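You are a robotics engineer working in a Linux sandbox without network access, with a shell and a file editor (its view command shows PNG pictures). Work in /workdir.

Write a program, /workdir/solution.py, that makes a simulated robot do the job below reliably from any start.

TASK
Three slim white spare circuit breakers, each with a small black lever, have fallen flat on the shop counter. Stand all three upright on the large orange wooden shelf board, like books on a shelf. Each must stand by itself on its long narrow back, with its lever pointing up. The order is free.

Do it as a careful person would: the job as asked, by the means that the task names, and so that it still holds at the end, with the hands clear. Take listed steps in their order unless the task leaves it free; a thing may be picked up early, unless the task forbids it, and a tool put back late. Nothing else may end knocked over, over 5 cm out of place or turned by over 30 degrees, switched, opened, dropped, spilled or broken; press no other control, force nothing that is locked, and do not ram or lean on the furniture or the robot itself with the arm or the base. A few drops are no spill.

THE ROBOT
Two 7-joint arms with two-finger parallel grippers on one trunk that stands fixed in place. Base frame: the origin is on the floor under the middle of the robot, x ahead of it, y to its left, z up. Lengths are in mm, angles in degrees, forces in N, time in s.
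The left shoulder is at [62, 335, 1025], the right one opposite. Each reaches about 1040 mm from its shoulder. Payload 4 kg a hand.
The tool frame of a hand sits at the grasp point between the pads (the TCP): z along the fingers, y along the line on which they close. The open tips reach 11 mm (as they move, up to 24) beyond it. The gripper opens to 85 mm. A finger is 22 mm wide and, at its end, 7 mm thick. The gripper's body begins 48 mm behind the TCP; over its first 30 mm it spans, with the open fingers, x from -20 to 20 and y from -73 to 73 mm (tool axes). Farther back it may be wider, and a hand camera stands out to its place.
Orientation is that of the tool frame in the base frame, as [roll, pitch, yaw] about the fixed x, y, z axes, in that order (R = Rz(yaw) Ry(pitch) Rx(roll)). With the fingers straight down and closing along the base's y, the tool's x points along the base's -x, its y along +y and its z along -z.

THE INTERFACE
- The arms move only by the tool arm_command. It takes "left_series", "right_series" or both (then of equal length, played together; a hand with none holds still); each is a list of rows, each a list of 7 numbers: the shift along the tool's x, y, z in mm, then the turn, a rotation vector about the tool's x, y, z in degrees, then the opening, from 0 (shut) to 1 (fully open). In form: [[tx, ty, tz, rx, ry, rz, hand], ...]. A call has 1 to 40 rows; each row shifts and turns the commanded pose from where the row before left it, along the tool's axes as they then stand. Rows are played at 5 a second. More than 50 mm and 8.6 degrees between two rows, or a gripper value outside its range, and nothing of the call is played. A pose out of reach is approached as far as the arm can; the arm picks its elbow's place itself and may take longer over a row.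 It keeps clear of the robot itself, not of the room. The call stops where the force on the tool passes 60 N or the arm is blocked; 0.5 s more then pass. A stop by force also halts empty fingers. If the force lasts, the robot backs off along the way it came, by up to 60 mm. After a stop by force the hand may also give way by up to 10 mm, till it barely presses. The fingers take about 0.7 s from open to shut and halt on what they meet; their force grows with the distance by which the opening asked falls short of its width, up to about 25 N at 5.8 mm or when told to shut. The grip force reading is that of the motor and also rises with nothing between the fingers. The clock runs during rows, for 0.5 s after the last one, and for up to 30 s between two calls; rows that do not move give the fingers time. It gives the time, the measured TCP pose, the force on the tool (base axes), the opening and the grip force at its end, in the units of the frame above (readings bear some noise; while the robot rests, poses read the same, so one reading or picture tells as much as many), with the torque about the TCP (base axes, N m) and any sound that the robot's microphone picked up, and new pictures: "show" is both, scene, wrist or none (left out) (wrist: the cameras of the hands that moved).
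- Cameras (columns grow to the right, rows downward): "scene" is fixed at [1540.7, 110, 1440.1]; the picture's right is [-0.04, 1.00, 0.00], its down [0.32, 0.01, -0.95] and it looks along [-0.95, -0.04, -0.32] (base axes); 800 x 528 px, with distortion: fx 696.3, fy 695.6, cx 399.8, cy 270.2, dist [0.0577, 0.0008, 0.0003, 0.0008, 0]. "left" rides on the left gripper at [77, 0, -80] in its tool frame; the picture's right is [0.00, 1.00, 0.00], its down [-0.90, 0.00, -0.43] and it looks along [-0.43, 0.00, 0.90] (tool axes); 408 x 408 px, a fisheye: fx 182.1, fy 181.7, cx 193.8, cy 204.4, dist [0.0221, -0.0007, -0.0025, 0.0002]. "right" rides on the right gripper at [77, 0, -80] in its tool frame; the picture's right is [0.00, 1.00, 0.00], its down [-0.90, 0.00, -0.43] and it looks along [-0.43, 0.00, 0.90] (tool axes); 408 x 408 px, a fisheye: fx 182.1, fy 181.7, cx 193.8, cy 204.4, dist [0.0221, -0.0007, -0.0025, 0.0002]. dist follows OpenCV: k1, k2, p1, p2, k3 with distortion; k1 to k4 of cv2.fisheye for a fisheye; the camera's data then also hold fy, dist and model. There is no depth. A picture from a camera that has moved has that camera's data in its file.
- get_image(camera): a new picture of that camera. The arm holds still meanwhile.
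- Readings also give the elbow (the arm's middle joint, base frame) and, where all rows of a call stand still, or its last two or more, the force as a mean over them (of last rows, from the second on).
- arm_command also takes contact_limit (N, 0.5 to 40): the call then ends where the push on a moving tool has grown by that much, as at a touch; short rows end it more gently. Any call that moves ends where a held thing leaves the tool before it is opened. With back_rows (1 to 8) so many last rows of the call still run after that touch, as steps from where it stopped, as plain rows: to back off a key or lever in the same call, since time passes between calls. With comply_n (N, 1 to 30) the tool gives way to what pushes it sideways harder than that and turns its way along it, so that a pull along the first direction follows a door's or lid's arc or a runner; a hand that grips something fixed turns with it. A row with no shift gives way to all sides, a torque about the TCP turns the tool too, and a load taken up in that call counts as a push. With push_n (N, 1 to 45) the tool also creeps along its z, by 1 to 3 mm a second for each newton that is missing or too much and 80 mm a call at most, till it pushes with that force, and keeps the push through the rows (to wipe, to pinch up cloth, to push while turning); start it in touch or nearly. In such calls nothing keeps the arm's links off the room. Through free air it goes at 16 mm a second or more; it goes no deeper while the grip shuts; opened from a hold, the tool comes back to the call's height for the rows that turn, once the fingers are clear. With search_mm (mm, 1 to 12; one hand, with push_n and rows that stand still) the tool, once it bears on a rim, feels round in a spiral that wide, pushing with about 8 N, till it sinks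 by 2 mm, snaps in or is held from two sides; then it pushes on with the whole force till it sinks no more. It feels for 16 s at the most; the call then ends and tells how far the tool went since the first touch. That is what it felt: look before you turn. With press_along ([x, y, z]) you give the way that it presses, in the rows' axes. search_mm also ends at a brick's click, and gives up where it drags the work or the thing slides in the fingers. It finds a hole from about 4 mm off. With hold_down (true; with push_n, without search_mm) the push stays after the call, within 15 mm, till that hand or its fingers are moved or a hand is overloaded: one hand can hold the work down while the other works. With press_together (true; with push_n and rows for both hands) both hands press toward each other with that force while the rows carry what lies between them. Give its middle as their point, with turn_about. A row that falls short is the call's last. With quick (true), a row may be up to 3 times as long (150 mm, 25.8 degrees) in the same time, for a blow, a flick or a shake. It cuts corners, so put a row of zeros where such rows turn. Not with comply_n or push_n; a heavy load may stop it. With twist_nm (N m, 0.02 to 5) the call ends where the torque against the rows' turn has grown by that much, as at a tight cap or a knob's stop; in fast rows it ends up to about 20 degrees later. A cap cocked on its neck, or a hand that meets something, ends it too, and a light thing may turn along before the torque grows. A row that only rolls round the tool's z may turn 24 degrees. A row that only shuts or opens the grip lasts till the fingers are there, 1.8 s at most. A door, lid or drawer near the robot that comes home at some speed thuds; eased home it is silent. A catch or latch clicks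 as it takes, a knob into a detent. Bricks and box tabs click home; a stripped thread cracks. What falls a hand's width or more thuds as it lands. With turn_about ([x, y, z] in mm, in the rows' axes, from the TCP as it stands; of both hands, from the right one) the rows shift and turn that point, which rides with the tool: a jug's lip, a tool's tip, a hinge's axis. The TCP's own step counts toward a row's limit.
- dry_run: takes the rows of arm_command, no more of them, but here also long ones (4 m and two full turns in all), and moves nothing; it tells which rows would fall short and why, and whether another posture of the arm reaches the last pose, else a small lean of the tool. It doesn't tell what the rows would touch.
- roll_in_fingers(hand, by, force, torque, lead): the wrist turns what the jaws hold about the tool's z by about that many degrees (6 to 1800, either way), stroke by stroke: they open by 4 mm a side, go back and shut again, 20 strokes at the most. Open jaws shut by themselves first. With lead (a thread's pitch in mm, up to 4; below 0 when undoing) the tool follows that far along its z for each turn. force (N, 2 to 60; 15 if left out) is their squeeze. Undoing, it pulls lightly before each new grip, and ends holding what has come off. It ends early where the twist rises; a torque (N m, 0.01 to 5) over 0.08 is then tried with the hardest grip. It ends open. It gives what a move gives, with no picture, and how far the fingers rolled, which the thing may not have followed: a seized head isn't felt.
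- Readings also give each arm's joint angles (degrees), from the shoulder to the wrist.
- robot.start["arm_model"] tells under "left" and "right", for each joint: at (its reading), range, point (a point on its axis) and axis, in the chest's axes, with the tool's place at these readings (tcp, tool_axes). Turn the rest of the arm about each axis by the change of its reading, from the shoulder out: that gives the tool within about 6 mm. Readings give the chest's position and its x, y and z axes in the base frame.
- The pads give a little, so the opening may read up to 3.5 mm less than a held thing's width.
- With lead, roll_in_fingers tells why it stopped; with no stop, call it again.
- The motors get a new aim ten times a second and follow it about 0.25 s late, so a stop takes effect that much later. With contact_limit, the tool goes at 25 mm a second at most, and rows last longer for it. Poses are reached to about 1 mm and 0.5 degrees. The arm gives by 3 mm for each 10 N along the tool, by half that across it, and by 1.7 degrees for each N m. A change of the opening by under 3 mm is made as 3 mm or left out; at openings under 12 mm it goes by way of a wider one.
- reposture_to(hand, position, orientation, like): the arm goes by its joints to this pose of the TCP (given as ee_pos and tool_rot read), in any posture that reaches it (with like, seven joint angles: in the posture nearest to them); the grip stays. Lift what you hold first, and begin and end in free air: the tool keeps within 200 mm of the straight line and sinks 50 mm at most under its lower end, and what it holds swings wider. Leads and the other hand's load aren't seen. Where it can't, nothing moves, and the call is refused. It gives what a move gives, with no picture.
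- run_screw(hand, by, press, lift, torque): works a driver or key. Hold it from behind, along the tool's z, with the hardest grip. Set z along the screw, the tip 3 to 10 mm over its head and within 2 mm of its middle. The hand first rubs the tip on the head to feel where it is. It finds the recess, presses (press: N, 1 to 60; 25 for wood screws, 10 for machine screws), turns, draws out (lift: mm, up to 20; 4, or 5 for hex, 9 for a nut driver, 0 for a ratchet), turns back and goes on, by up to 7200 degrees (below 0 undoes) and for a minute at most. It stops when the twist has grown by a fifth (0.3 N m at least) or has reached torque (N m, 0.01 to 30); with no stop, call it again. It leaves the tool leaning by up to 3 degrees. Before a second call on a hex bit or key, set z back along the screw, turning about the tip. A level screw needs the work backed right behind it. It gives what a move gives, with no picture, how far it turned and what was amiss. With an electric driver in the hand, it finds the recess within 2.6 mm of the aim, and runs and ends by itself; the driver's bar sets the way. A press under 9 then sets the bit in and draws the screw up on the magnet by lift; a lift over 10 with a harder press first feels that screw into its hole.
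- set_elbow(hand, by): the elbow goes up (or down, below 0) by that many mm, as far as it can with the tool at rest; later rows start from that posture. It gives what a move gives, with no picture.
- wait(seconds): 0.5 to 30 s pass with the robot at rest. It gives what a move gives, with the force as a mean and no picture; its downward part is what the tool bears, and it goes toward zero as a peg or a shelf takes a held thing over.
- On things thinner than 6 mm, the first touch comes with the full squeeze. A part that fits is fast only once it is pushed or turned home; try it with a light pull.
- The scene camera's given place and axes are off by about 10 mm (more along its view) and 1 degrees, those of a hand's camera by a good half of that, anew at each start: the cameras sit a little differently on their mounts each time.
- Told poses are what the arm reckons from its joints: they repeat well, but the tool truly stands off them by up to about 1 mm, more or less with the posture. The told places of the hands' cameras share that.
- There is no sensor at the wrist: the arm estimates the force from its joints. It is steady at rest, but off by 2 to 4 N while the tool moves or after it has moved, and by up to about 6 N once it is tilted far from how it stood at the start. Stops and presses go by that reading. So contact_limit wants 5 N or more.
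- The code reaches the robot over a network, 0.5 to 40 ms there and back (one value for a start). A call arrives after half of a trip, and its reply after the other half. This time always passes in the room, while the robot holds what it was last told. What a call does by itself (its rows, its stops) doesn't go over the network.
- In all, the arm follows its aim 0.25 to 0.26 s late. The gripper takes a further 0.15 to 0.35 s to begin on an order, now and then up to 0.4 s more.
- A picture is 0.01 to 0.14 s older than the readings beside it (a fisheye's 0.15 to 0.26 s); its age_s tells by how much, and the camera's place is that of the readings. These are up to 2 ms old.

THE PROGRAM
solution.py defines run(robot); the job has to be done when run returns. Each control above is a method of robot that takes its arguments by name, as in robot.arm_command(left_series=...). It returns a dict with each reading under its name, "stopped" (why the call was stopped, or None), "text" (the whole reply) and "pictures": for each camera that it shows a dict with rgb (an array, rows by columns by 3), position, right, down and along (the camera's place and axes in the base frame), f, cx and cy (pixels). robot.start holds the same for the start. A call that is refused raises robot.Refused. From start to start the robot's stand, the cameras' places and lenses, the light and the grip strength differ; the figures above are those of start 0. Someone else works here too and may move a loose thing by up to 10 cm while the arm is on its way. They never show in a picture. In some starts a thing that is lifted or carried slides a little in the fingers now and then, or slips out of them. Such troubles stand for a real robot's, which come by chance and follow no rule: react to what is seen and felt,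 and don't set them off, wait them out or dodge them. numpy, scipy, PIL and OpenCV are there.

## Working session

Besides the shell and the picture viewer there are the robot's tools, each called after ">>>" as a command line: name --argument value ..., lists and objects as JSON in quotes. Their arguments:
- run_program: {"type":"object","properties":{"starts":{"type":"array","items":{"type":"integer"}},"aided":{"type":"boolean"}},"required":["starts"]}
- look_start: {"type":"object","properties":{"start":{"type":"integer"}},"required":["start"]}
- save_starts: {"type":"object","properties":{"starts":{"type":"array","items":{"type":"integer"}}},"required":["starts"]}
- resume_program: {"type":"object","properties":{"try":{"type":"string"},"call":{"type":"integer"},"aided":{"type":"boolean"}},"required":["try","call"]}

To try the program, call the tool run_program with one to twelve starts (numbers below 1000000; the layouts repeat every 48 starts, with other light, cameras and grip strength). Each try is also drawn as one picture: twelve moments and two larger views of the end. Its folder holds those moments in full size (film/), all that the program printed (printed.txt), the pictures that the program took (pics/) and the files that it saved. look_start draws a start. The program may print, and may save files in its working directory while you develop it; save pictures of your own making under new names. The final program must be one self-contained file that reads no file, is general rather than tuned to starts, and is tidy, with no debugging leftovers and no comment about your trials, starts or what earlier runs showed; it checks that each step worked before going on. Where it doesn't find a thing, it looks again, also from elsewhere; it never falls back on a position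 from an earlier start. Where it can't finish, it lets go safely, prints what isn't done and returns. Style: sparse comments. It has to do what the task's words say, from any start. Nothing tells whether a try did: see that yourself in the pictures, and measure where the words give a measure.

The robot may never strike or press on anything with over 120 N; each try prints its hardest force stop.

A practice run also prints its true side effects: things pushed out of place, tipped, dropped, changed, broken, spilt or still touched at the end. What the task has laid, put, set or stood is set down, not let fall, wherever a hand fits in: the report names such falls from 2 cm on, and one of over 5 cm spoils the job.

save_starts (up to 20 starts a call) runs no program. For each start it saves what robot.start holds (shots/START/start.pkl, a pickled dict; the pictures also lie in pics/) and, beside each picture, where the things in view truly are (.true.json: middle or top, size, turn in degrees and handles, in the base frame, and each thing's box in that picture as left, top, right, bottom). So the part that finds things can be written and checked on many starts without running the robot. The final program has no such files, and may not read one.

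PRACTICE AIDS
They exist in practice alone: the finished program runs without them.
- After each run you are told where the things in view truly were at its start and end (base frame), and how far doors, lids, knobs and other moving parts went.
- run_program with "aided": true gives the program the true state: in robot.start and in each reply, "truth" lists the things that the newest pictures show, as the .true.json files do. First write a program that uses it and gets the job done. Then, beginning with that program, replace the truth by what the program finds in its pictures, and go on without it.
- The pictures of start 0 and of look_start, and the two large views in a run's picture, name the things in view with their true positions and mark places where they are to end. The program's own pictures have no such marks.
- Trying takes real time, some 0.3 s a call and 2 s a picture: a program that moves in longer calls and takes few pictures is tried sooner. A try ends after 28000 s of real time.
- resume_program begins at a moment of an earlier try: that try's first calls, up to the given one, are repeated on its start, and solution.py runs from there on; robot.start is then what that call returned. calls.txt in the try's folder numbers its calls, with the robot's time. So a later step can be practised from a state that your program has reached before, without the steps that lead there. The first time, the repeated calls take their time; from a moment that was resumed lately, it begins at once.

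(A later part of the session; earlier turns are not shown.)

View /workdir/view/z.png

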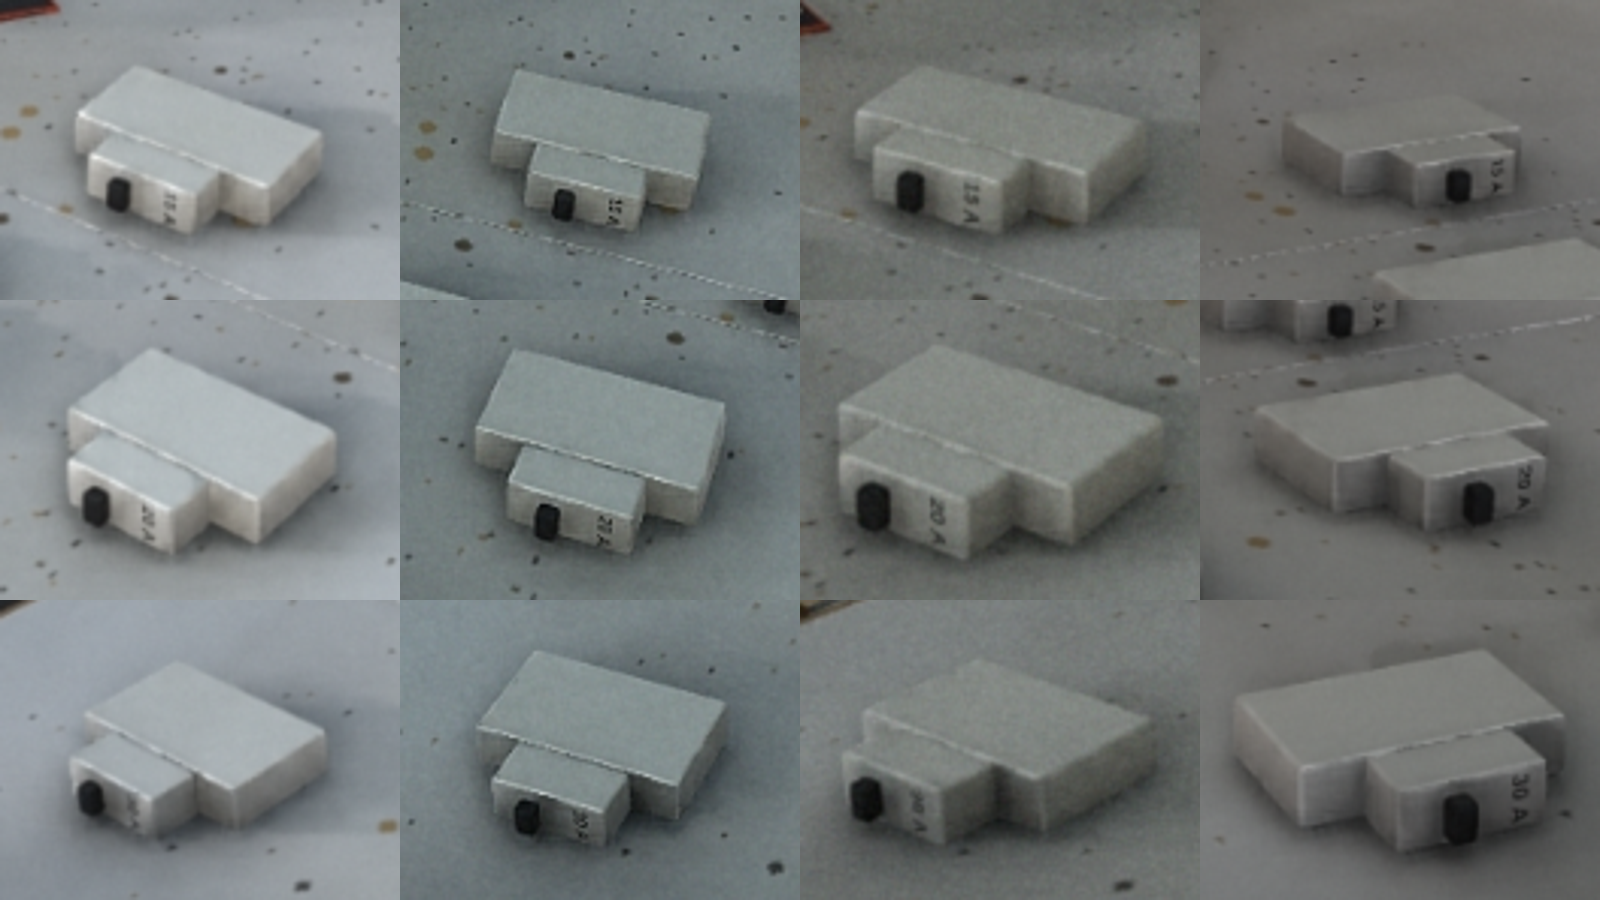

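```bash
mkdir -p /workdir/dev; cd /workdir; cat > dev/kin.py <<'EOF'
import numpy as np, pickle
from scipy.spatial.transform import Rotation as Rot
class Kin:
    def __init__(s, m, chest):
        s.at=np.array(m['at']); s.rng=np.array(m['range']); s.pt=np.array(m['point'])+chest
        s.ax=np.array(m['axis']); s.ax/=np.linalg.norm(s.ax,axis=1)[:,None]
        s.tcp=np.array(m['tcp'])+chest; s.R=Rot.from_matrix(np.array(m['tool_axes']).T).as_matrix()
    def fk(s,q):
        R=np.eye(3); t=np.zeros(3); P=[];A=[]
        Rs=Rot.from_rotvec(s.ax*np.radians(q-s.at)[:,None]).as_matrix()
        for i in range(7):
            P.append(R@s.pt[i]+t); A.append(R@s.ax[i])
            t=t+R@(s.pt[i]-Rs[i]@s.pt[i]); R=R@Rs[i]
        return R@s.tcp+t, R@s.R, np.array(P), np.array(A)
    def ik(s,p,R,q,it=60):
        q=np.array(q,float)
        for _ in range(it):
            p0,R0,P,A=s.fk(q)
            e=np.r_[(p-p0)/300,Rot.from_matrix(R@R0.T).as_rotvec()]
            if np.linalg.norm(e)<1e-3: return q,True
            J=np.vstack([np.cross(A,p0-P).T/300,A.T])
            d=J.T@np.linalg.solve(J@J.T+1e-3*np.eye(6),e)
            d*=min(1,0.3/np.abs(d).max())
            q=np.clip(q+np.degrees(d),s.rng[:,0]+2,s.rng[:,1]-2)
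        return q,False
def load(s=0):
    d=pickle.load(open(f'/workdir/shots/{s}/start.pkl','rb'))
    return {h:Kin(d['arm_model'][h],np.array(d['chest position'])) for h in ('left','right')}
def tool(az,tilt,camtop=True):
    a,t=np.radians([az,tilt]); h=np.array([np.cos(a),np.sin(a),0]); u=np.array([0,0,1.])
    z=h*np.sin(t)-u*np.cos(t); x=h*np.cos(t)+u*np.sin(t)
    if not camtop: x=-x
    return np.c_[x,np.cross(z,x),z]
if __name__=='__main__':
    K=load()['right']
    def t(name,p,R):
        best=None
        for q7 in (-120,0,120):
            q,ok=K.ik(np.array(p,float),R,[0,40,0,50,0,60,q7])
            if ok: best=q;break
        print(name,p,None if best is None else np.round(best))
    for p in [(650,-306,1085),(750,-266,1085),(800,-266,1085),(850,-126,1085)]:
        t('vertical',p,tool(0,0)); t('nose45',p,tool(90,45)); t('nose25 low',p,tool(90,25,False))
        for tl in (30,45): t(f'H{tl}',p,tool(0,tl))
    for p in [(700,190,1155),(750,250,1155),(700,300,1155)]:
        for tl in (55,65,75): t(f'place{tl}',p,tool(50,tl))
EOF
python3 dev/kin.py
cat > solution.py <<'EOF'
import numpy as np, pickle
from scipy.spatial.transform import Rotation as Rot
def tool(az,tilt,camtop=True):
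    a,t=np.radians([az,tilt]); h=np.array([np.cos(a),np.sin(a),0]); u=np.array([0,0,1.])
    z=h*np.sin(t)-u*np.cos(t); x=h*np.cos(t)+u*np.sin(t)
    if not camtop: x=-x
    return np.c_[x,np.cross(z,x),z]
def run(robot):
    st={'r':robot.start}
    log=[]
    def pose():
        r=st['r']; return np.array(r['right_ee_pos']),Rot.from_euler('xyz',r['right_tool_rot'],degrees=True).as_matrix()
    def rows(p,R,g):
        p0,R0=pose(); w=Rot.from_matrix(R0.T@R).as_rotvec()
        n=int(max(1,np.ceil(np.linalg.norm(p-p0)/35),np.ceil(np.degrees(np.linalg.norm(w))/8)))
        return [[*((R0@Rot.from_rotvec(w*i/n).as_matrix()).T@(p-p0)/n),*np.degrees(w/n),g] for i in range(n)]
    def go(p,R,g=1.0,show=True):
        p=np.array(p,float); rr=rows(p,R,g)
        st['r']=robot.arm_command(right_series=rr)
        q,Q=pose(); print('go',p,'err',np.round(q-p,1),np.round(np.degrees(Rot.from_matrix(Q@R.T).as_rotvec()),1),st['r']['stopped'],st['r']['right_joint angles'],st['r']['clock'])
        if show:
            r=robot.get_image(camera='right'); log.append(r)
    d=robot.dry_run(right_series=[[-400,0,150,0,0,0,1],[0,0,0,0,0,90,1]]); print({k:v for k,v in d.items()})
    d=robot.dry_run(right_series=[[-100,0,0,0,0,0,1],[0,0,0,0,0,90,1],[0,0,0,0,0,-180,1]]); print({k:v for k,v in d.items()})
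    go([480,-250,1270],tool(90,0),show=False)
    print(st['r']['text'])
    go([580,-220,1280],tool(0,25))
    print(log[-1].keys(), log[-1]['text'])
    go([620,-50,1280],tool(30,35))
    go([780,-130,1180],tool(0,45))
    go([820,-110,1130],tool(0,45))
    go([720,-250,1180],tool(0,30))
    go([620,-290,1180],tool(0,10))
    go([640,-300,1180],tool(-90,0))
    go([650,-340,1150],tool(90,20,False))
    go([650,-320,1115],tool(90,20,False),0.75)
    pickle.dump(log,open('log.pkl','wb'))
EOF
```

```text
vertical (650, -306, 1085) [ -5.  44. -23.  37.  16. 101.  -9.]
nose45 (650, -306, 1085) [-31.  52. -41.  44. -14.  95.  92.]
nose25 low (650, -306, 1085) [-16.  44. -17.  41. -13.  98. -88.]
H30 (650, -306, 1085) [-16.  20. -28.  84.  18.  48. -16.]
H45 (650, -306, 1085) [-16.  14. -24. 102.  25.  22. -25.]
vertical (750, -266, 1085) None
nose45 (750, -266, 1085) None
nose25 low (750, -266, 1085) None
H30 (750, -266, 1085) [ -5.  35. -24.  62.  22.  57. -19.]
H45 (750, -266, 1085) [ -5.  27. -20.  83.  32.  30. -31.]
vertical (800, -266, 1085) None
nose45 (800, -266, 1085) None
nose25 low (800, -266, 1085) None
H30 (800, -266, 1085) [ -2.  42. -22.  47.  22.  64. -15.]
H45 (800, -266, 1085) [ -4.  33. -20.  72.  31.  34. -27.]
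vertical (850, -126, 1085) None
nose45 (850, -126, 1085) None
nose25 low (850, -126, 1085) None
H30 (850, -126, 1085) None
H45 (850, -126, 1085) [ 14.  45. -14.  50.  33.  47. -35.]
place55 (700, 190, 1155) [ 13.  48. -57.  53.  46.  39.  -9.]
place65 (700, 190, 1155) [  6.  50. -64.  67.  70.  24. -30.]
place75 (700, 190, 1155) [ 60.  43.  50.  79.  60. -40. -81.]
place55 (750, 250, 1155) [ 29.  60. -54.  21.  42.  52.   5.]
place65 (750, 250, 1155) [ 18.  59. -64.  44.  63.  32. -13.]
place75 (750, 250, 1155) [ 53.  51.  43.  59.  71. -33. -96.]
place55 (700, 300, 1155) [ 34.  58. -49.  25.  45.  49.  -4.]
place65 (700, 300, 1155) [ 25.  55. -54.  47.  63.  29. -24.]
place75 (700, 300, 1155) [  65.   53.   56.   62.   66.  -33. -102.]
```

>>> run_program --starts '[0]' --aided true

```text
start 0: the program ran to its end; ended at 23 s after 21 calls; force stops 0; side effects: none; picture: runs/005_start0/film.png
truly, at the start (base frame, mm): spare breaker middle [850.0, -106.0, 1069.0], turned -90.0 degrees; veneered shelf board middle [798.0, 305.0, 1084.0], turned -130.0 degrees; spare breaker middle [800.0, -246.0, 1069.0], turned -90.0 degrees; spare breaker middle [650.0, -286.0, 1069.0], turned -90.0 degrees; drill bit middle [598.0, 123.0, 1063.0], turned -160.0 degrees; screw case middle [564.0, -47.0, 1074.0], turned -130.0 degrees; drill bit middle [661.0, 75.0, 1063.0], turned -130.0 degrees; bit pack middle [693.0, -56.0, 1065.0], turned -125.0 degrees
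truly, at the end (base frame, mm): spare breaker middle [769.0, -114.0, 1069.0], turned -89.0 degrees; veneered shelf board middle [798.0, 305.0, 1084.0], turned -130.0 degrees; spare breaker middle [800.0, -246.0, 1069.0], turned -90.0 degrees; spare breaker middle [650.0, -286.0, 1069.0], turned -90.0 degrees; wire coil middle [595.0, -525.0, 1085.0], turned -70.0 degrees; bit pack middle [693.0, -56.0, 1065.0], turned -125.0 degrees; screw case middle [564.0, -47.0, 1074.0], turned -130.0 degrees; knotted carrier bag middle [770.0, -590.0, 1122.0], turned -110.0 degrees; drill bit middle [598.0, 123.0, 1063.0], turned -160.0 degrees; drill bit middle [661.0, 75.0, 1063.0], turned -130.0 degrees
074.0], 'size': [85.0, 60.0, 28.0], 'yaw': -130.0, 'tilt': 0, 'foot_top_z': [1060.0, 1088.0]}, {'name': 'drill bit', 'centre': [661.0, 75.0, 1063.0], 'size': [90.0, 6.0, 5.0], 'yaw': -130.0, 'tilt': 0, 'foot_top_z': [1060.0, 1065.0]}, {'name': 'bit pack', 'centre': [693.0, -56.0, 1065.0], 'size': [110.0, 60.0, 10.0], 'yaw': -125.0, 'tilt': 0, 'foot_top_z': [1060.0, 1069.0]}], 'pictures': {}}
go [ 480. -250. 1270.] err [-27.2   9.   -5.3] [ 0.  -0.2 15.2] None [12.4, 17.2, -0.4, 44.9, 0.1, 117.8, 92.5] 2.9
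clock: 2.9
left_ee_pos: [349.6, 139.5, 1246.4]
left_tool_rot: [179.9, -0.1, 179.9]
left_force: [-2.0, 1.8, -0.2]
left_wrist_torque: [-0.23, -0.3, 0.0]
left_grip_width: 85.3
left_grip_force: 0.0
left_joint angles: [24.5, 7.8, -11.0, 61.1, 1.6, 111.3, 145.3]
left_elbow: [113.0, 312.0, 1442.0]
right_ee_pos: [452.8, -241.0, 1264.7]
right_tool_rot: [179.8, 0.0, 105.2]
right_force: [-0.6, 0.2, -0.1]
right_wrist_torque: [-0.14, -0.17, -0.04]
right_grip_width: 85.3
right_grip_force: 0.0
right_joint angles: [12.4, 17.2, -0.4, 44.9, 0.1, 117.8, 92.5]
right_elbow: [182.1, -309.1, 1427.1]
right hand out of reach, approached as far as the arm can: row 11 (row 11: joint 6 at its end (1 is at the shoulder); short by 15.0 mm and 8.0 degrees)
right joints allow a turn about the tool's z of: [270.0, -80.0]
chest position: [0.0, -0.1, 1024.8]
chest axes: [[1.0, 0.0, 0.0], [0.0, 1.0, 0.0], [0.0, 0.0, 1.0]]
go [ 580. -220. 1280.] err [-0.3 -0.5  0.3] [ 0.2 -0.2 -0.2] None [24.0, 16.1, 14.3, 49.5, 0.8, 90.1, -11.2] 6.2
dict_keys(['stopped', 'text', 'taken', 'truth', 'pictures']) taken
go [ 620.  -50. 1280.] err [ 0.4 -0.7 -0.7] [-0.1 -0.   0.1] None [27.2, 21.9, 4.4, 46.1, -5.4, 77.2, 6.0] 8.7
go [ 780. -130. 1180.] err [-0.4  0.9  0.3] [-0.1 -0.1 -0.1] None [31.4, 32.8, 20.2, 54.7, 3.2, 50.9, -19.7] 11.2
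go [ 820. -110. 1130.] err [-0.2 -0.4  0.2] [-0.1 -0.1 -0.2] None [30.2, 40.2, 19.7, 50.5, 2.2, 48.0, -20.9] 12.4
go [ 720. -250. 1180.] err [ 0.7 -0.6 -0.3] [0.4 0.1 0.2] None [14.9, 28.8, 13.4, 51.6, -4.8, 70.4, -4.2] 14.3
go [ 620. -290. 1180.] err [-0.1  0.7  0.6] [-0.3  0.1 -0.2] None [10.0, 29.7, 12.7, 42.9, -6.0, 98.0, -1.0] 15.8
go [ 640. -300. 1180.] err [-6.3  2.1 -1.3] [-2.  -2.2 22.6] None [4.4, 43.4, 2.6, 16.5, -0.1, 117.7, -70.0] 18.8
go [ 650. -340. 1150.] err [ 0.   0.6 -0.9] [ 0.1 -0.3 -0. ] None [-14.6, 50.6, -29.2, 13.8, 2.3, 117.4, -93.3] 21.0
go [ 650. -320. 1115.] err [ 0.7 -1.3  1. ] [0.1 0.1 0. ] None [-16.6, 47.0, -29.7, 29.2, 1.3, 106.4, -94.0] 23.2
```

```bash
cd /workdir; ls runs/005_start0 runs/005_start0/pics; head -c 2500 runs/005_start0/printed.txt | cut -c1-1200; echo; grep -o "'text': '[^']*'" runs/005_start0/printed.txt; cat runs/005_start0/calls.txt | cut -c1-150 | head -8; python3 -c "
import pickle,numpy as np
from PIL import Image
L=pickle.load(open('runs/005_start0/log.pkl','rb'))
W=Image.new('RGB',(530*3,530*3))
for i,r in enumerate(L):
    W.paste(Image.fromarray(r['pictures']['right']['rgb']).resize((530,530),Image.BICUBIC),((i%3)*530,(i//3)*530))
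W.save('view/a.png'); print(L[0]['truth'][0])
"
```

```text
runs/005_start0:
calls.txt
film
film.png
log.pkl
pics
printed.txt
solution.py

runs/005_start0/pics:
000_left.json
000_left.png
000_right.json
000_right.png
000_scene.json
000_scene.png
006_right.json
006_right.png
008_right.json
008_right.png
011_right.json
011_right.png
013_right.json
013_right.png
015_right.json
015_right.png
017_right.json
017_right.png
020_right.json
020_right.png
022_right.json
022_right.png
024_right.json
024_right.png
{'stopped': None, 'text': 'right hand would fall short: row 1, 2 (row 1: joint 6 at its end (1 is at the shoulder); short by 70.0 mm and 0.0 degrees; no clear posture reaches the last pose from here; it does with the tool turned by [21.0, -21.0, 0.0] degrees about the base axes)', 'right hand would fall short': 'row 1, 2 (row 1: joint 6 at its end (1 is at the shoulder); short by 70.0 mm and 0.0 degrees; no clear posture reaches the last pose from here; it does with the tool turned by [21.0, -21.0, 0.0] degrees about the base axes)', 'truth': [{'name': 'spare breaker', 'centre': [850.0, -106.0, 1069.0], 'size': [18.0, 80.0, 72.0], 'yaw': -90.0, 'tilt': 90, 'foot_top_z': [1060.0, 1078.0]}, {'name': 'veneered shelf board', 'centre': [798.0, 305.0, 1084.0], 'size': [390.0, 250.0, 16.0], 'yaw': -130.0, 'tilt': 0, 'foot_top_z': [1076.0, 1092.0]}, {'name': 'spare breaker', 'centre': [800.0, -246.0, 1069.0], 'size': [18.0, 80.0, 72.0], 'yaw': -90.0, 'tilt': 90, 'foot_top_z': [1060.0, 1078.0]}, {'name': 'spare breaker', 'centre': [650.0, -286.0, 1069.0], 'size': [18.0, 80.0, 72.0], 'yaw': -90.0, 'tilt': 90, 'foot_top_z': [1060.0, 1078.0]}, {'name': 'drill bit', 'centre': [598.0, 123.0, 106
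{'stopped': None, 'text': 'right hand would fall short: row 3 (row 3: joint 6, 7 at its end (1 is at the shoulder); short by 1.0 mm and 51.0 degrees; another posture of the arm reaches the last pose)', 'right hand would fall short': 'row 3 (row 3: joint 6, 7 at its end (1 is at the shoulder); short by 1.0 mm and 51.0 degrees; another posture of the arm reaches the last pose)', 'truth': [{'name': 'spare breaker', 'centre': [850.0, -106.0, 1069.0], 'size': [18.0, 80.0, 72.0], 'yaw': -90.0, 'tilt': 90, 'foot_top_z': [1060.0, 1078.0]}, {'name': 'veneered shelf board', 'centre': [798.0, 305.0, 1084.0], 'size': [390.0, 250.0, 16.0], 'yaw': -130.0, 'tilt': 0, 'foot_top_z': [1076.0, 1092.0]}, {'name': 'spare breaker', 'centre': [800.0, -246.0, 1069.0], 'size': [1

'text': 'right hand would fall short: row 1, 2 (row 1: joint 6 at its end (1 is at the shoulder); short by 70.0 mm and 0.0 degrees; no clear posture reaches the last pose from here; it does with the tool turned by [21.0, -21.0, 0.0] degrees about the base axes)'
'text': 'right hand would fall short: row 3 (row 3: joint 6, 7 at its end (1 is at the shoulder); short by 1.0 mm and 51.0 degrees; another posture of the arm reaches the last pose)'
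1 0.1 s dry_run
2 0.1 s dry_run
3 2.9 s arm_command
4 6.2 s arm_command
5 6.2 s get_image
6 8.7 s arm_command
7 8.8 s get_image
8 11.2 s arm_command
{'name': 'spare breaker', 'centre': [850.0, -106.0, 1069.0], 'size': [18.0, 80.0, 72.0], 'yaw': -90.0, 'tilt': 90, 'foot_top_z': [1060.0, 1078.0]}
```

View /workdir/view/a.png

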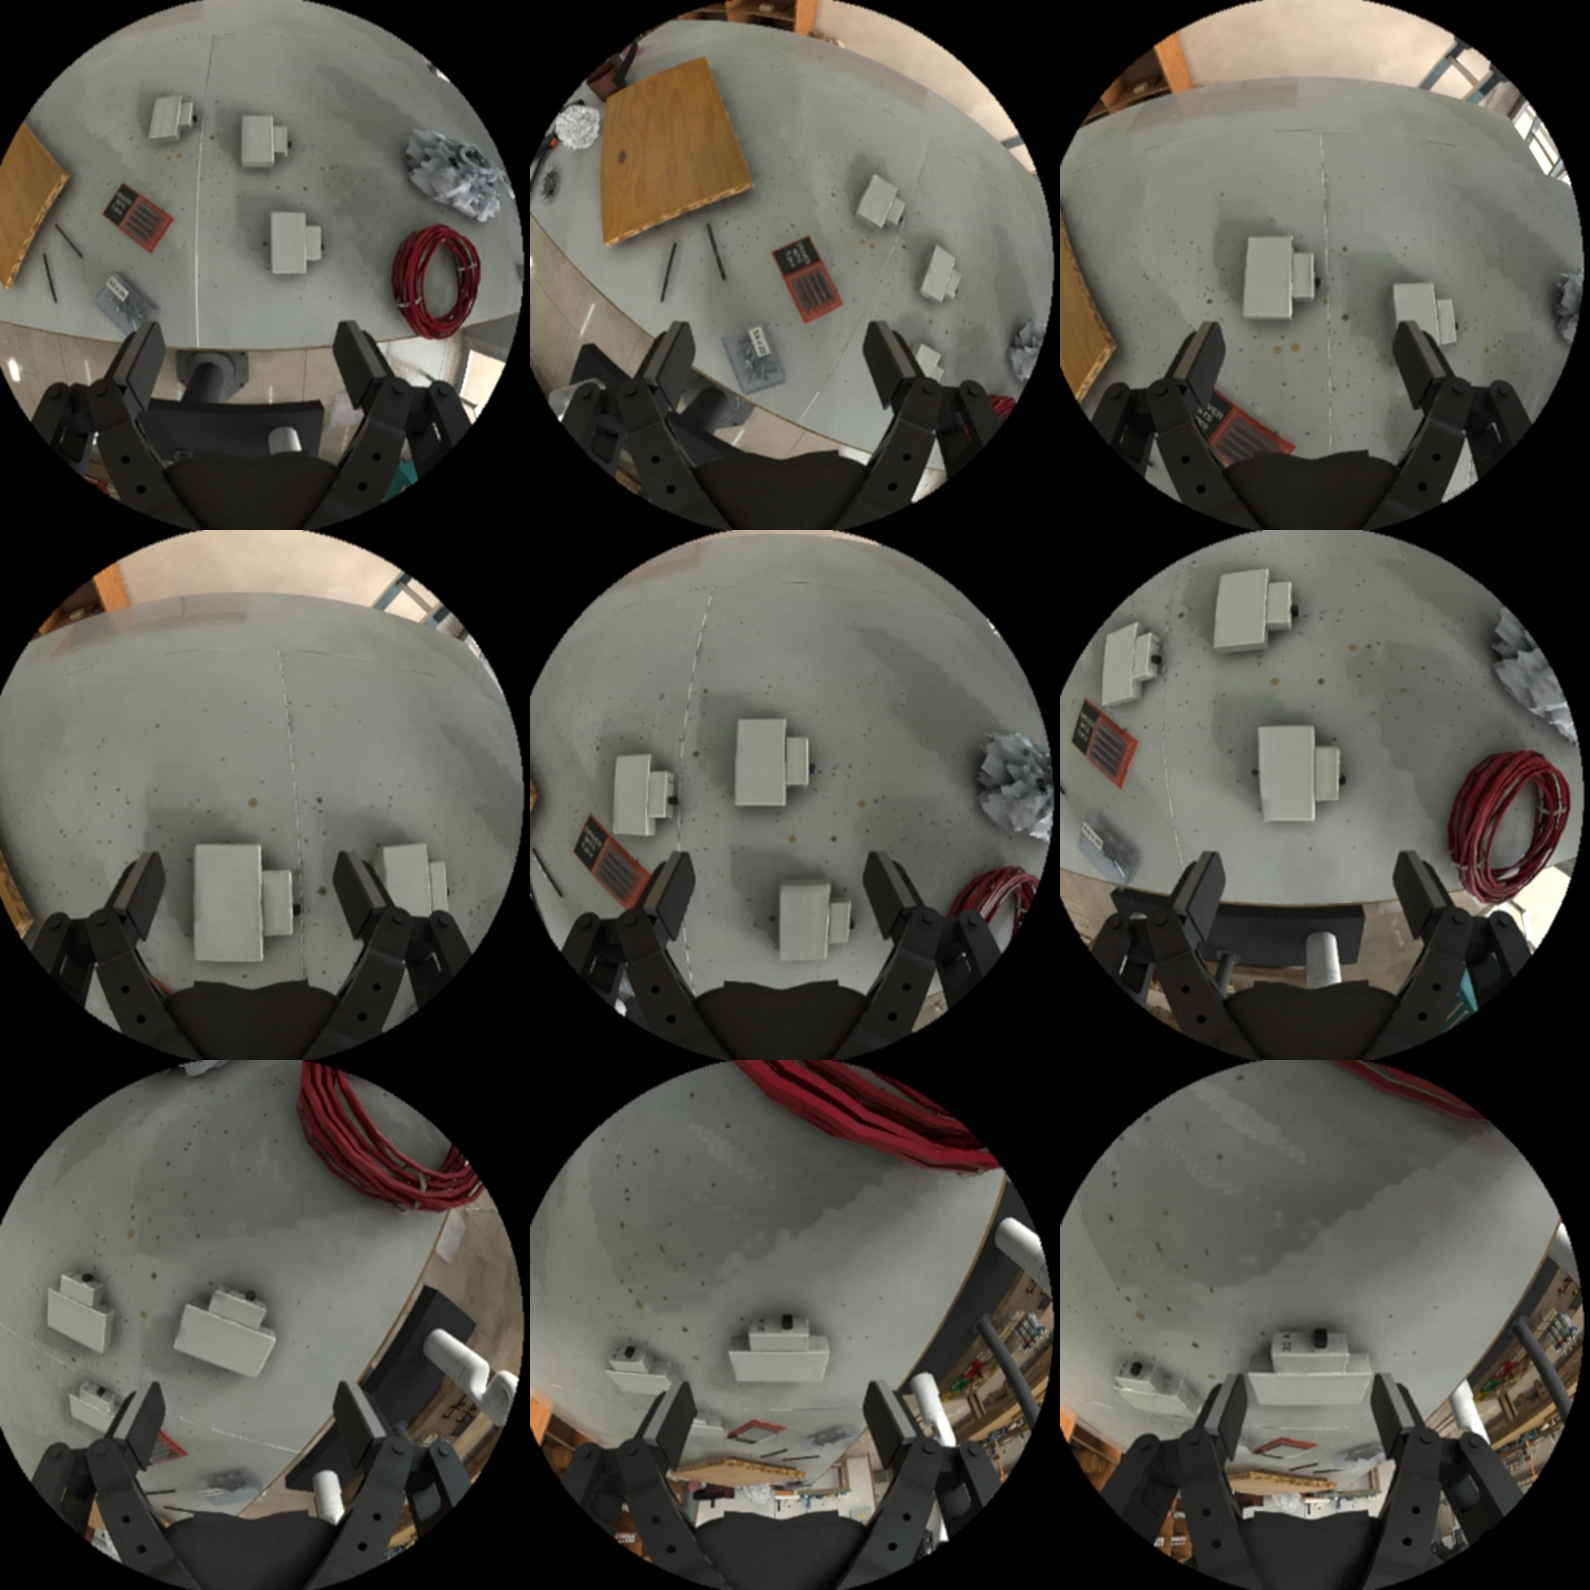

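```bash
cd /workdir; cat > dev/dims.py <<'EOF'
import numpy as np, pickle, cv2, sys
from scipy.spatial.transform import Rotation as Rot
from scipy.optimize import least_squares
from scipy.ndimage import map_coordinates, gaussian_filter
L=pickle.load(open('runs/005_start0/log.pkl','rb'))
def proj(p,X,m):
    R=np.c_[p['right'],p['down'],p['along']]
    Y=((X-p['position'])@R-m[:3])@Rot.from_rotvec(np.radians(m[3:6])).as_matrix()
    r=np.hypot(Y[:,0],Y[:,1]); t=np.arctan2(r,Y[:,2]); k=p['dist']
    td=t*(1+k[0]*t**2+k[1]*t**4+k[2]*t**6+k[3]*t**8)
    return np.c_[p['f']*td*Y[:,0]/r+p['cx'],p['fy']*td*Y[:,1]/r+p['cy']]
def segs(d):
    Lb,Hb,Ln,Hn,Tn,H0=d
    S=[((-Lb,H0,18),(Lb,H0,18)),((Lb,H0,18),(Lb,Hb,18)),((-Lb,Hb,18),(-Lb,H0,18)),((Lb,Hb,18),(Ln+1,Hb,18)),((-Ln-1,Hb,18),(-Lb,Hb,18)),
       ((Ln,Hb+2,Tn),(Ln,Hn,Tn)),((Ln,Hn,Tn),(0,Hn,Tn)),((-14,Hn,Tn),(-Ln,Hn,Tn)),((-Ln,Hn,Tn),(-Ln,Hb+2,Tn))]
    P=[];T=[]
    for a,b,n in zip(*zip(*S),[16,8,8,3,3,4,4,2,4]):
        a=np.array(a,float);b=np.array(b,float)
        for u in np.linspace(.12,.88,n): P.append(a+(b-a)*u);T.append((b-a)/np.linalg.norm(b-a))
    f=lambda A:np.array(A)*[1,-1,1]
    return f(P)+[0,36,0],f(T)
items=[]
for i,r in enumerate(L):
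    for t in r['truth']:
        if 'breaker' in t['name'] and t['yaw']==-90 and (i,t['centre'][0]) in [(0,850),(0,800),(0,650),(1,850),(1,800),(2,850),(3,850),(4,800),(4,650),(5,800),(5,650),(6,650),(6,800),(7,650),(8,650)]: items.append((i,np.array(t['centre'])-[0,0,9]))
G=[gaussian_filter(r['pictures']['right']['rgb'].astype(float).mean(2),0.7) for r in L]
x=np.r_[np.zeros(6),40,46,22,66,17,0]
for rng in (9,6,4,3,2,2):
    obs=[]
    for i,c in items:
        p=L[i]['pictures']['right'];P,T=segs(x[6:]);u=proj(p,P+c,x);t=proj(p,P+c+T*.5,x)-u;t/=np.linalg.norm(t,axis=1)[:,None]
        n=np.c_[-t[:,1],t[:,0]]; 
        inner=proj(p,P+c+np.cross(T,[0,0,1]),x)-u; n*=np.sign((inner*n).sum(1))[:,None]
        s=np.arange(-rng,rng+.01,.125);q=u[:,None]+s[None,:,None]*n[:,None]
        g=np.gradient(map_coordinates(G[i],[q[...,1],q[...,0]],order=3),axis=1)
        obs.append((u+s[g.argmax(1)][:,None]*n,n))
    def res(x):
        P,T=segs(x[6:])
        return np.concatenate([((proj(L[i]['pictures']['right'],P+c,x)-o)*n).sum(1) for (i,c),(o,n) in zip(items,obs)])
    o=least_squares(res,x,loss='cauchy',f_scale=rng/6);x=o.x;print(np.round(x,2),np.median(np.abs(o.fun)))
W=[]
for i,c in [it for it in items if it[0] in (3,8,6)][:4]:
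    p=L[i]['pictures']['right'];P,T=segs(x[6:]);u=proj(p,P+c,x);m=u.mean(0).astype(int)
    im=cv2.resize(p['rgb'][m[1]-60:m[1]+60,max(0,m[0]-60):max(0,m[0]-60)+120],None,fx=6,fy=6,interpolation=cv2.INTER_CUBIC)
    for a in u: cv2.circle(im,tuple(((a-[max(0,m[0]-60),m[1]-60]+.5)*6).astype(int)),2,(255,0,0),-1)
    W.append(im)
cv2.imwrite('view/a.png',np.hstack([W[0],W[-1]])[...,::-1])
EOF
python3 dev/dims.py
```

```text
[ 0.84 -1.54  6.54  0.62  0.97  0.09 39.71 45.28 21.66 65.56 17.84  0.6 ] 0.32070664513882763
[ 0.77 -1.63  6.66  0.61  0.97  0.09 39.73 45.33 21.8  65.49 17.82  0.62] 0.2907395723185965
[ 0.82 -1.64  6.58  0.6   0.96  0.1  39.68 45.32 21.78 65.46 17.86  0.61] 0.2663422128460412
[ 0.87 -1.52  6.55  0.64  0.94  0.11 39.69 45.3  21.78 65.45 17.9   0.6 ] 0.2561073058695325
[ 0.93 -1.46  6.55  0.65  0.92  0.12 39.68 45.28 21.77 65.5  17.91  0.64] 0.2430790033245528
[ 0.91 -1.47  6.52  0.65  0.93  0.12 39.67 45.29 21.77 65.5  17.93  0.62] 0.25133750353245043
```

View /workdir/view/a.png

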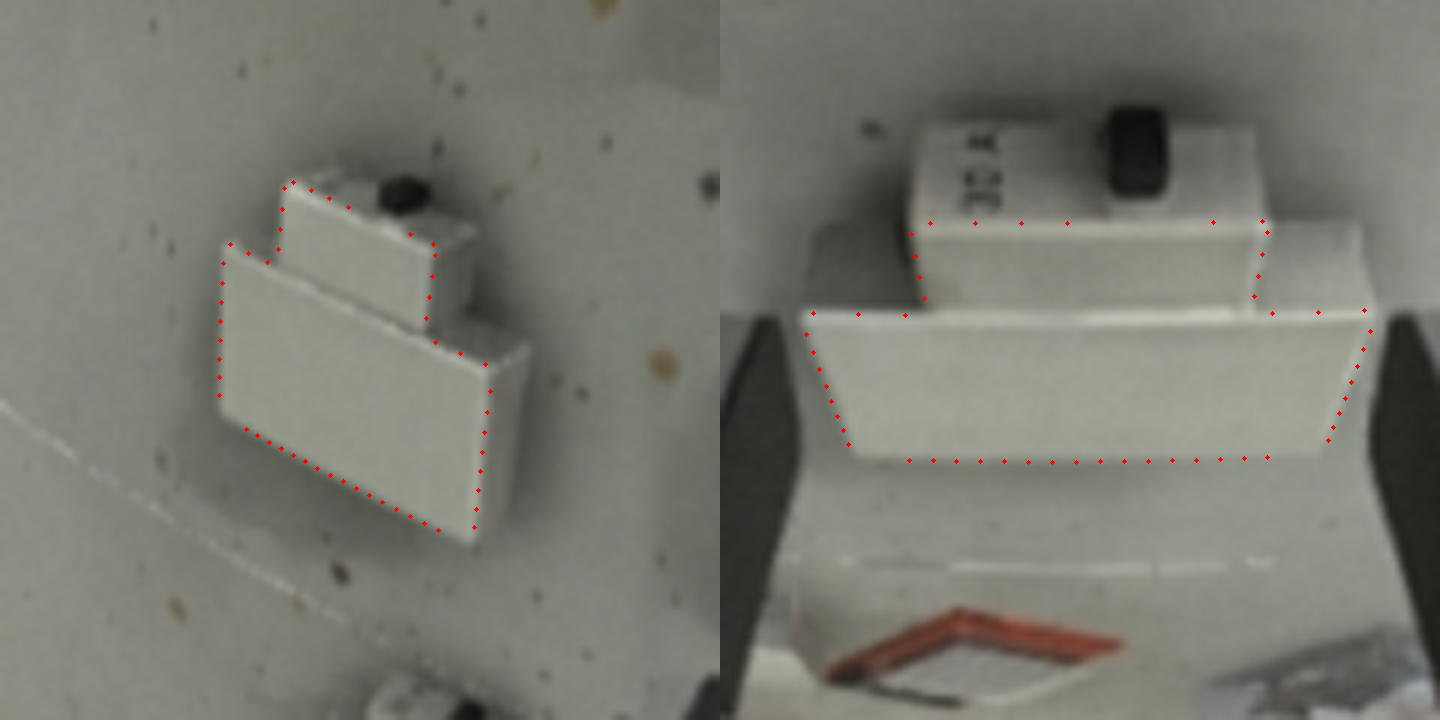

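```bash
cd /workdir; cat > dev/handview.py <<'EOF'
import numpy as np, pickle, cv2
from scipy.spatial.transform import Rotation as Rot
W=[]
for s in (22,43):
    d=pickle.load(open(f'shots/{s}/start.pkl','rb')); p=d['pictures']['scene']
    R=Rot.from_euler('xyz',d['right_tool_rot'],degrees=True).as_matrix(); t=np.array(d['right_ee_pos'])
    C=np.c_[p['right'],p['down'],p['along']]
    def pr(X):
        Y=(np.array(X,float)@R.T+t-p['position'])@C; x=Y[:,:2]/Y[:,2:]; r2=(x**2).sum(1,keepdims=True)
        return x*(1+p['dist'][0]*r2)*[p['f'],p['fy']]+[p['cx'],p['cy']]
    xs,zs=np.meshgrid(np.arange(150,-100,-.5),np.arange(-220,50,.5))
    u=pr(np.c_[xs.ravel(),0*xs.ravel(),zs.ravel()]).reshape(*xs.shape,2).astype('f4')
    im=cv2.remap(p['rgb'],u[...,0],u[...,1],cv2.INTER_CUBIC); im=(255*(im/255.)**.55).astype('u1')
    for x in range(-100,150,20): cv2.line(im,((150-x)*2,0),((150-x)*2,540),(255,0,0) if x==0 else (255,255,0),1)
    for z in range(-220,50,20): cv2.line(im,(0,(z+220)*2),(500,(z+220)*2),(255,0,0) if z==0 else (255,255,0),1)
    W.append(im)
L=pickle.load(open('runs/005_start0/log.pkl','rb')); p=L[3]['pictures']['right']
m=np.array([0.91,-1.47,6.52,0.65,0.93,0.12])
def proj(p,X):
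    R=np.c_[[0,1,0],[-.9025,0,-.4305],[-.4305,0,.9025]]
    Y=((X-[77,0,-80])@R-m[:3])@Rot.from_rotvec(np.radians(m[3:6])).as_matrix()
    r=np.hypot(Y[:,0],Y[:,1]); t=np.arctan2(r,Y[:,2]); k=p['dist']
    td=t*(1+k[0]*t**2+k[1]*t**4+k[2]*t**6+k[3]*t**8)
    return np.c_[p['f']*td*Y[:,0]/r+p['cx'],p['fy']*td*Y[:,1]/r+p['cy']]
im=cv2.resize((255*(p['rgb'][230:350,50:350]/255.)**.6).astype('u1'),None,fx=5,fy=5,interpolation=cv2.INTER_CUBIC)
P=np.array([[x,sg*y,z] for x in (-11,11) for sg in (-1,1) for y in (42.6,49.6) for z in np.arange(11,-27,-4)],float)
for a in proj(p,P): cv2.circle(im,tuple(((a-[50,230]+.5)*5).astype(int)),2,(255,0,0),-1)
top=np.hstack(W+[np.zeros((540,500,3),'u1')])
cv2.imwrite('view/a.png',np.vstack([top,im])[...,::-1])
for r in L[:2]+[dict(pictures=pickle.load(open('shots/0/start.pkl','rb'))['pictures'])]: print(r.keys())
for s in range(6):
    d=pickle.load(open(f'shots/{s}/start.pkl','rb'))
    for h in ('left','right'):
        p=d['pictures'][h]; R=Rot.from_euler('xyz',d[h+'_tool_rot'],degrees=True).as_matrix()
        print(s,h,np.round((p['position']-d[h+'_ee_pos'])@R,1),np.round(p['along']@R,3),p['f'],p['cx'],p['cy'],p['rgb'].shape,d[h+'_grip_width'])
EOF
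python3 dev/handview.py
```

```text
dict_keys(['stopped', 'text', 'taken', 'truth', 'pictures'])
dict_keys(['stopped', 'text', 'taken', 'truth', 'pictures'])
dict_keys(['pictures'])
0 left [ 77.5   0.7 -79.7] [-0.431 -0.     0.902] 182.1 193.8 204.4 (408, 408, 3) 85.3
0 right [ 78.2  -1.2 -80.9] [-0.431 -0.     0.902] 182.1 193.8 204.4 (408, 408, 3) 85.3
1 left [ 74.9   0.9 -74.1] [-0.431 -0.001  0.902] 182.1 193.8 204.4 (408, 408, 3) 85.1
1 right [ 77.8  -0.9 -80.9] [-0.43  -0.001  0.903] 182.1 193.8 204.4 (408, 408, 3) 85.1
2 left [ 77.4   1.  -79.8] [-0.431 -0.001  0.902] 182.1 193.8 204.4 (408, 408, 3) 85.3
2 right [ 78.1  -0.8 -80.7] [-0.43  -0.001  0.903] 182.1 193.8 204.4 (408, 408, 3) 85.3
3 left [ 77.2   0.8 -80.1] [-0.431  0.001  0.902] 182.1 193.8 204.4 (408, 408, 3) 85.1
3 right [ 77.6  -0.8 -81. ] [-0.431  0.001  0.903] 182.1 193.8 204.4 (408, 408, 3) 85.1
4 left [ 77.4   0.8 -80.1] [-0.429  0.001  0.903] 182.1 193.8 204.4 (408, 408, 3) 85.1
4 right [ 77.8  -1.  -80.7] [-0.428  0.001  0.904] 182.1 193.8 204.4 (408, 408, 3) 85.1
5 left [ 77.4   0.9 -80.3] [-0.431 -0.     0.902] 182.1 193.8 204.4 (408, 408, 3) 85.1
5 right [ 78.   -1.3 -81.1] [-0.432  0.001  0.902] 182.1 193.8 204.4 (408, 408, 3) 85.1
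```

View /workdir/view/a.png

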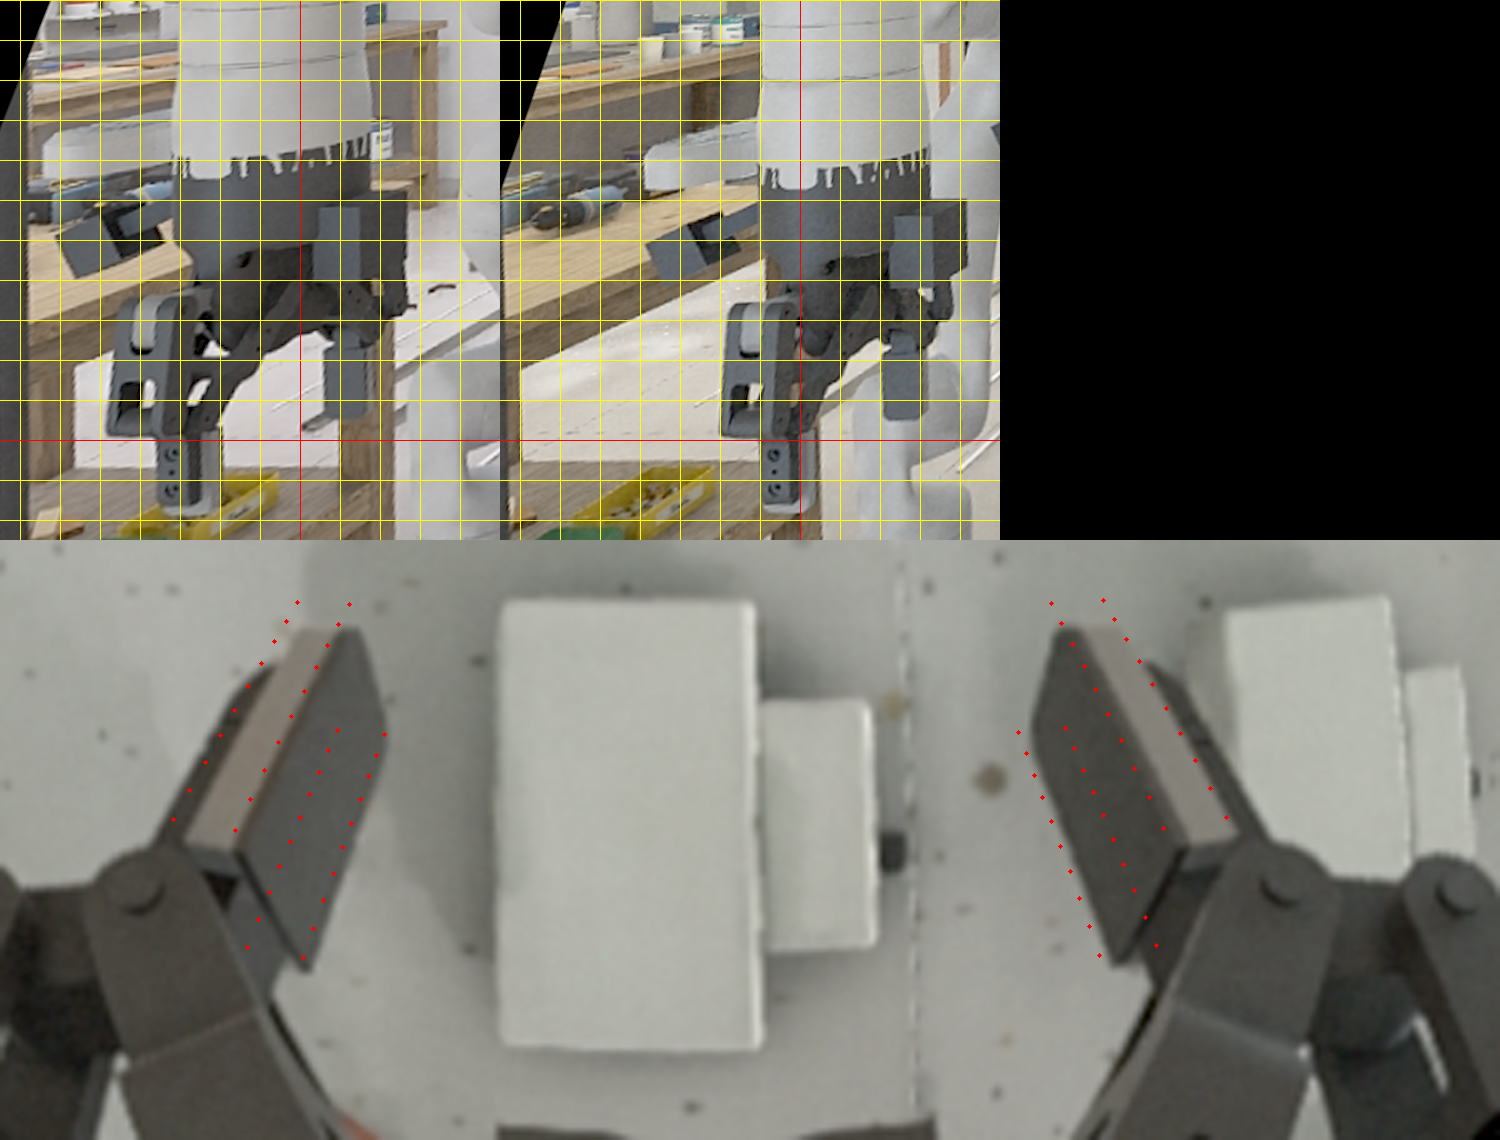

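```bash
cd /workdir; cat > solution.py <<'EOF'
import numpy as np, pickle
from scipy.spatial.transform import Rotation as Rot
UP=np.array([0,0,1.])
def frame(R,p):
    M=np.eye(4);M[:3,:3]=R;M[:3,3]=p;return M
def rz(a): return Rot.from_euler('z',a,degrees=True).as_matrix()
DOWN=np.diag([1.,-1,-1])
def tool(az,tilt): return rz(az)@Rot.from_euler('y',-tilt,degrees=True).as_matrix()@DOWN
def shifted(M,d): return frame(M[:3,:3],M[:3,3]+d)
def split(R):
    z=R[:,2]; a=np.cross(-UP,z); s=np.linalg.norm(a); w=a/max(s,1e-9)*np.arctan2(s,-z[2])
    x=Rot.from_rotvec(-w).apply(R[:,0]); return np.r_[w[:2],np.arctan2(x[1],x[0])]
def join(v): return Rot.from_rotvec([v[0],v[1],0]).as_matrix()@rz(np.degrees(v[2]))@DOWN
def blend(A,B,t): 
    return frame(join(split(A[:3,:3])*(1-t)+split(B[:3,:3])*t),A[:3,3]*(1-t)+B[:3,3]*t)
def tip(w): return 11+np.sqrt(57.15**2-(37.6-(85-w)/2)**2)-43.0-0.6*(85-w)/40
def run(robot):
    st={'r':robot.start,'truth':robot.start['truth']}
    log=[]
    def pose():
        r=st['r']; return frame(Rot.from_euler('xyz',r['right_tool_rot'],degrees=True).as_matrix(),r['right_ee_pos'])
    def go(goals,w,mm=30,deg=7,name='',**kw):
        if not isinstance(goals,list): goals=[goals]
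        P=[pose()]
        for G in goals:
            A=P[-1]; n=int(max(1,np.ceil(np.linalg.norm(G[:3,3]-A[:3,3])/mm),np.ceil(np.degrees(np.linalg.norm(split(G[:3,:3])-split(A[:3,:3])))/deg)))
            P+=[blend(A,G,(i+1)/n) for i in range(n)]
        rows=[]
        for A,B in zip(P,P[1:]):
            D=np.linalg.inv(A)@B; rows.append([*D[:3,3],*Rot.from_matrix(D[:3,:3]).as_rotvec(degrees=True),w/85])
        for i in range(0,len(rows),40):
            r=st['r']=robot.arm_command(right_series=rows[i:i+40],**kw)
            if r['stopped']: break
        E=pose(); extra=[l for l in r['text'].split('\n') if not l.startswith(('left_','right_','chest','clock','right joints'))]
        print(f"{r['clock']:.1f} {name}",np.round(E[:3,3],1),'err',np.round(E[:3,3]-P[-1][:3,3],1),np.round(np.degrees(Rot.from_matrix(E[:3,:3]@P[-1][:3,:3].T).magnitude()),1),'q',np.round(r['right_joint angles']).astype(int),'w',r['right_grip_width'],r['right_grip_force'],'F',r['right_force'],r['stopped'] or '',*extra)
        return r
    def look(name,cam='right'):
        r=robot.get_image(camera=cam); log.append(dict(name=name,pic=r['pictures'][cam],truth=r['truth'],tool=pose(),width=st['r']['right_grip_width']))
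        pickle.dump(log,open('log.pkl','wb'))
        B=[t for t in r['truth'] if 'breaker' in t['name']]
        p=pose()[:3,3]; B.sort(key=lambda t:np.linalg.norm(np.array(t['centre'])-p))
        if B: print('    ',name,B[0]['centre'],B[0]['yaw'],B[0]['tilt'],B[0]['foot_top_z'])
        return B
    def flat(t):
        H=rz(t['yaw'])[:,0]; return frame(np.c_[np.cross(UP,H),UP,H],np.array(t['centre'])-36*H)
    def grasp(z,x,p): return frame(np.c_[x,np.cross(z,x),z],p)
    a=np.radians(45); z=np.array([np.sin(a),-np.cos(a),0]); x=np.array([np.cos(a),np.sin(a),0])
    GH=grasp(z,x,np.array([14,-6.5,32.5])-tip(65)*z+11*x)
    a=np.radians(30); z=np.array([0,-np.cos(a),-np.sin(a)]); x=np.array([0,-np.sin(a),np.cos(a)])
    GN=grasp(z,x,np.array([0,-6.5,47.5+22*np.cos(a)])-tip(44)*z-11*x)
    board=[t for t in st['truth'] if 'board' in t['name']][0]
    robot.arm_command(left_series=[[0,35,0,0,0,0,1]]*6)
    S1=frame(tool(0,25),[580,-220,1280]); S2=frame(tool(30,35),[620,-50,1280])
    go([frame(tool(90,15),[450,-250,1260]),S1],85,name='survey'); look('survey1')
    go(S2,85,name='survey'); look('survey2')
    stage=None
    for k in range(3):
      for attempt in range(3):
        go(S1,85,name='survey'); B=look('survey1')
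        B=[t for t in B if t['tilt']>80 and t['centre'][2]<1072]
        if not B: break
        t=min(B,key=lambda t:np.hypot(t['centre'][0]-62,t['centre'][1]+335))
        if stage is None: stage=dict(centre=[t['centre'][0]+30,t['centre'][1]+30,1069],yaw=-115)
        for _ in range(3):
            G=flat(t)@GH; go(shifted(G,[-15,0,50]),85,name='hoverH'); t2=look('hoverH')[0]
            same=t2['centre']==t['centre']; t=t2
            if same: break
        go(G,85,mm=12,name='down',contact_limit=10); go(G,0,name='close')
        go(shifted(G,[0,0,20]),0,mm=8,name='lift'); look('liftH')
        G=flat(stage)@GH; r=go(shifted(G,[0,0,20]),0,mm=20,deg=5,name='carry')
        if r['right_grip_width']<30 or r['stopped']:
            look('lost'); go(shifted(pose(),[0,0,50]),85); continue
        look('carryH')
        go(shifted(G,[0,0,-3]),0,mm=3,name='set',contact_limit=6); go(pose(),85,name='open'); go(shifted(G,[0,0,60]),85,name='up'); t=look('afterH')[0]
        if t['tilt']<80: continue
        for _ in range(3):
            G=flat(t)@GN; go(shifted(G,[0,0,45]),85,name='hoverN'); t2=look('hoverN')[0]
            same=t2['centre']==t['centre']; t=t2
            if same: break
        go(pose(),62,name='narrow'); go(G,62,mm=12,name='down',contact_limit=10); go(G,0,name='close'); look('gripN')
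        go(shifted(G,[0,0,30]),0,mm=8,name='lift'); look('liftN')
        d=-rz(board['yaw'])[:,0]; c=np.array(board['centre'])+d*(-195+125-40*k)+[0,0,8]
        P=frame(np.c_[np.cross(-d,UP),-d,UP],c)@GN
        A=pose(); Bp=shifted(P,[0,0,12]-30*d); M=blend(A,Bp,.55); M[:3,3]=[stage['centre'][0]+140,stage['centre'][1]+200,1175]
        r=go([M,Bp,shifted(P,[0,0,12])],0,mm=20,deg=5,name='carry')
        if r['right_grip_width']<30 or r['stopped']:
            look('lost'); go(shifted(pose(),[0,0,60]),85); continue
        look('carryN')
        go(shifted(P,[0,0,-5]),0,mm=2,name='set',contact_limit=6); look('setN'); go(pose(),70,name='open')
        go(shifted(pose(),-50*P[:3,2]+[0,0,20]),85,name='back'); look('afterN')
        break
    go(S2,85,name='survey'); look('end'); look('end','scene')
EOF
```

```text
(no output)
```

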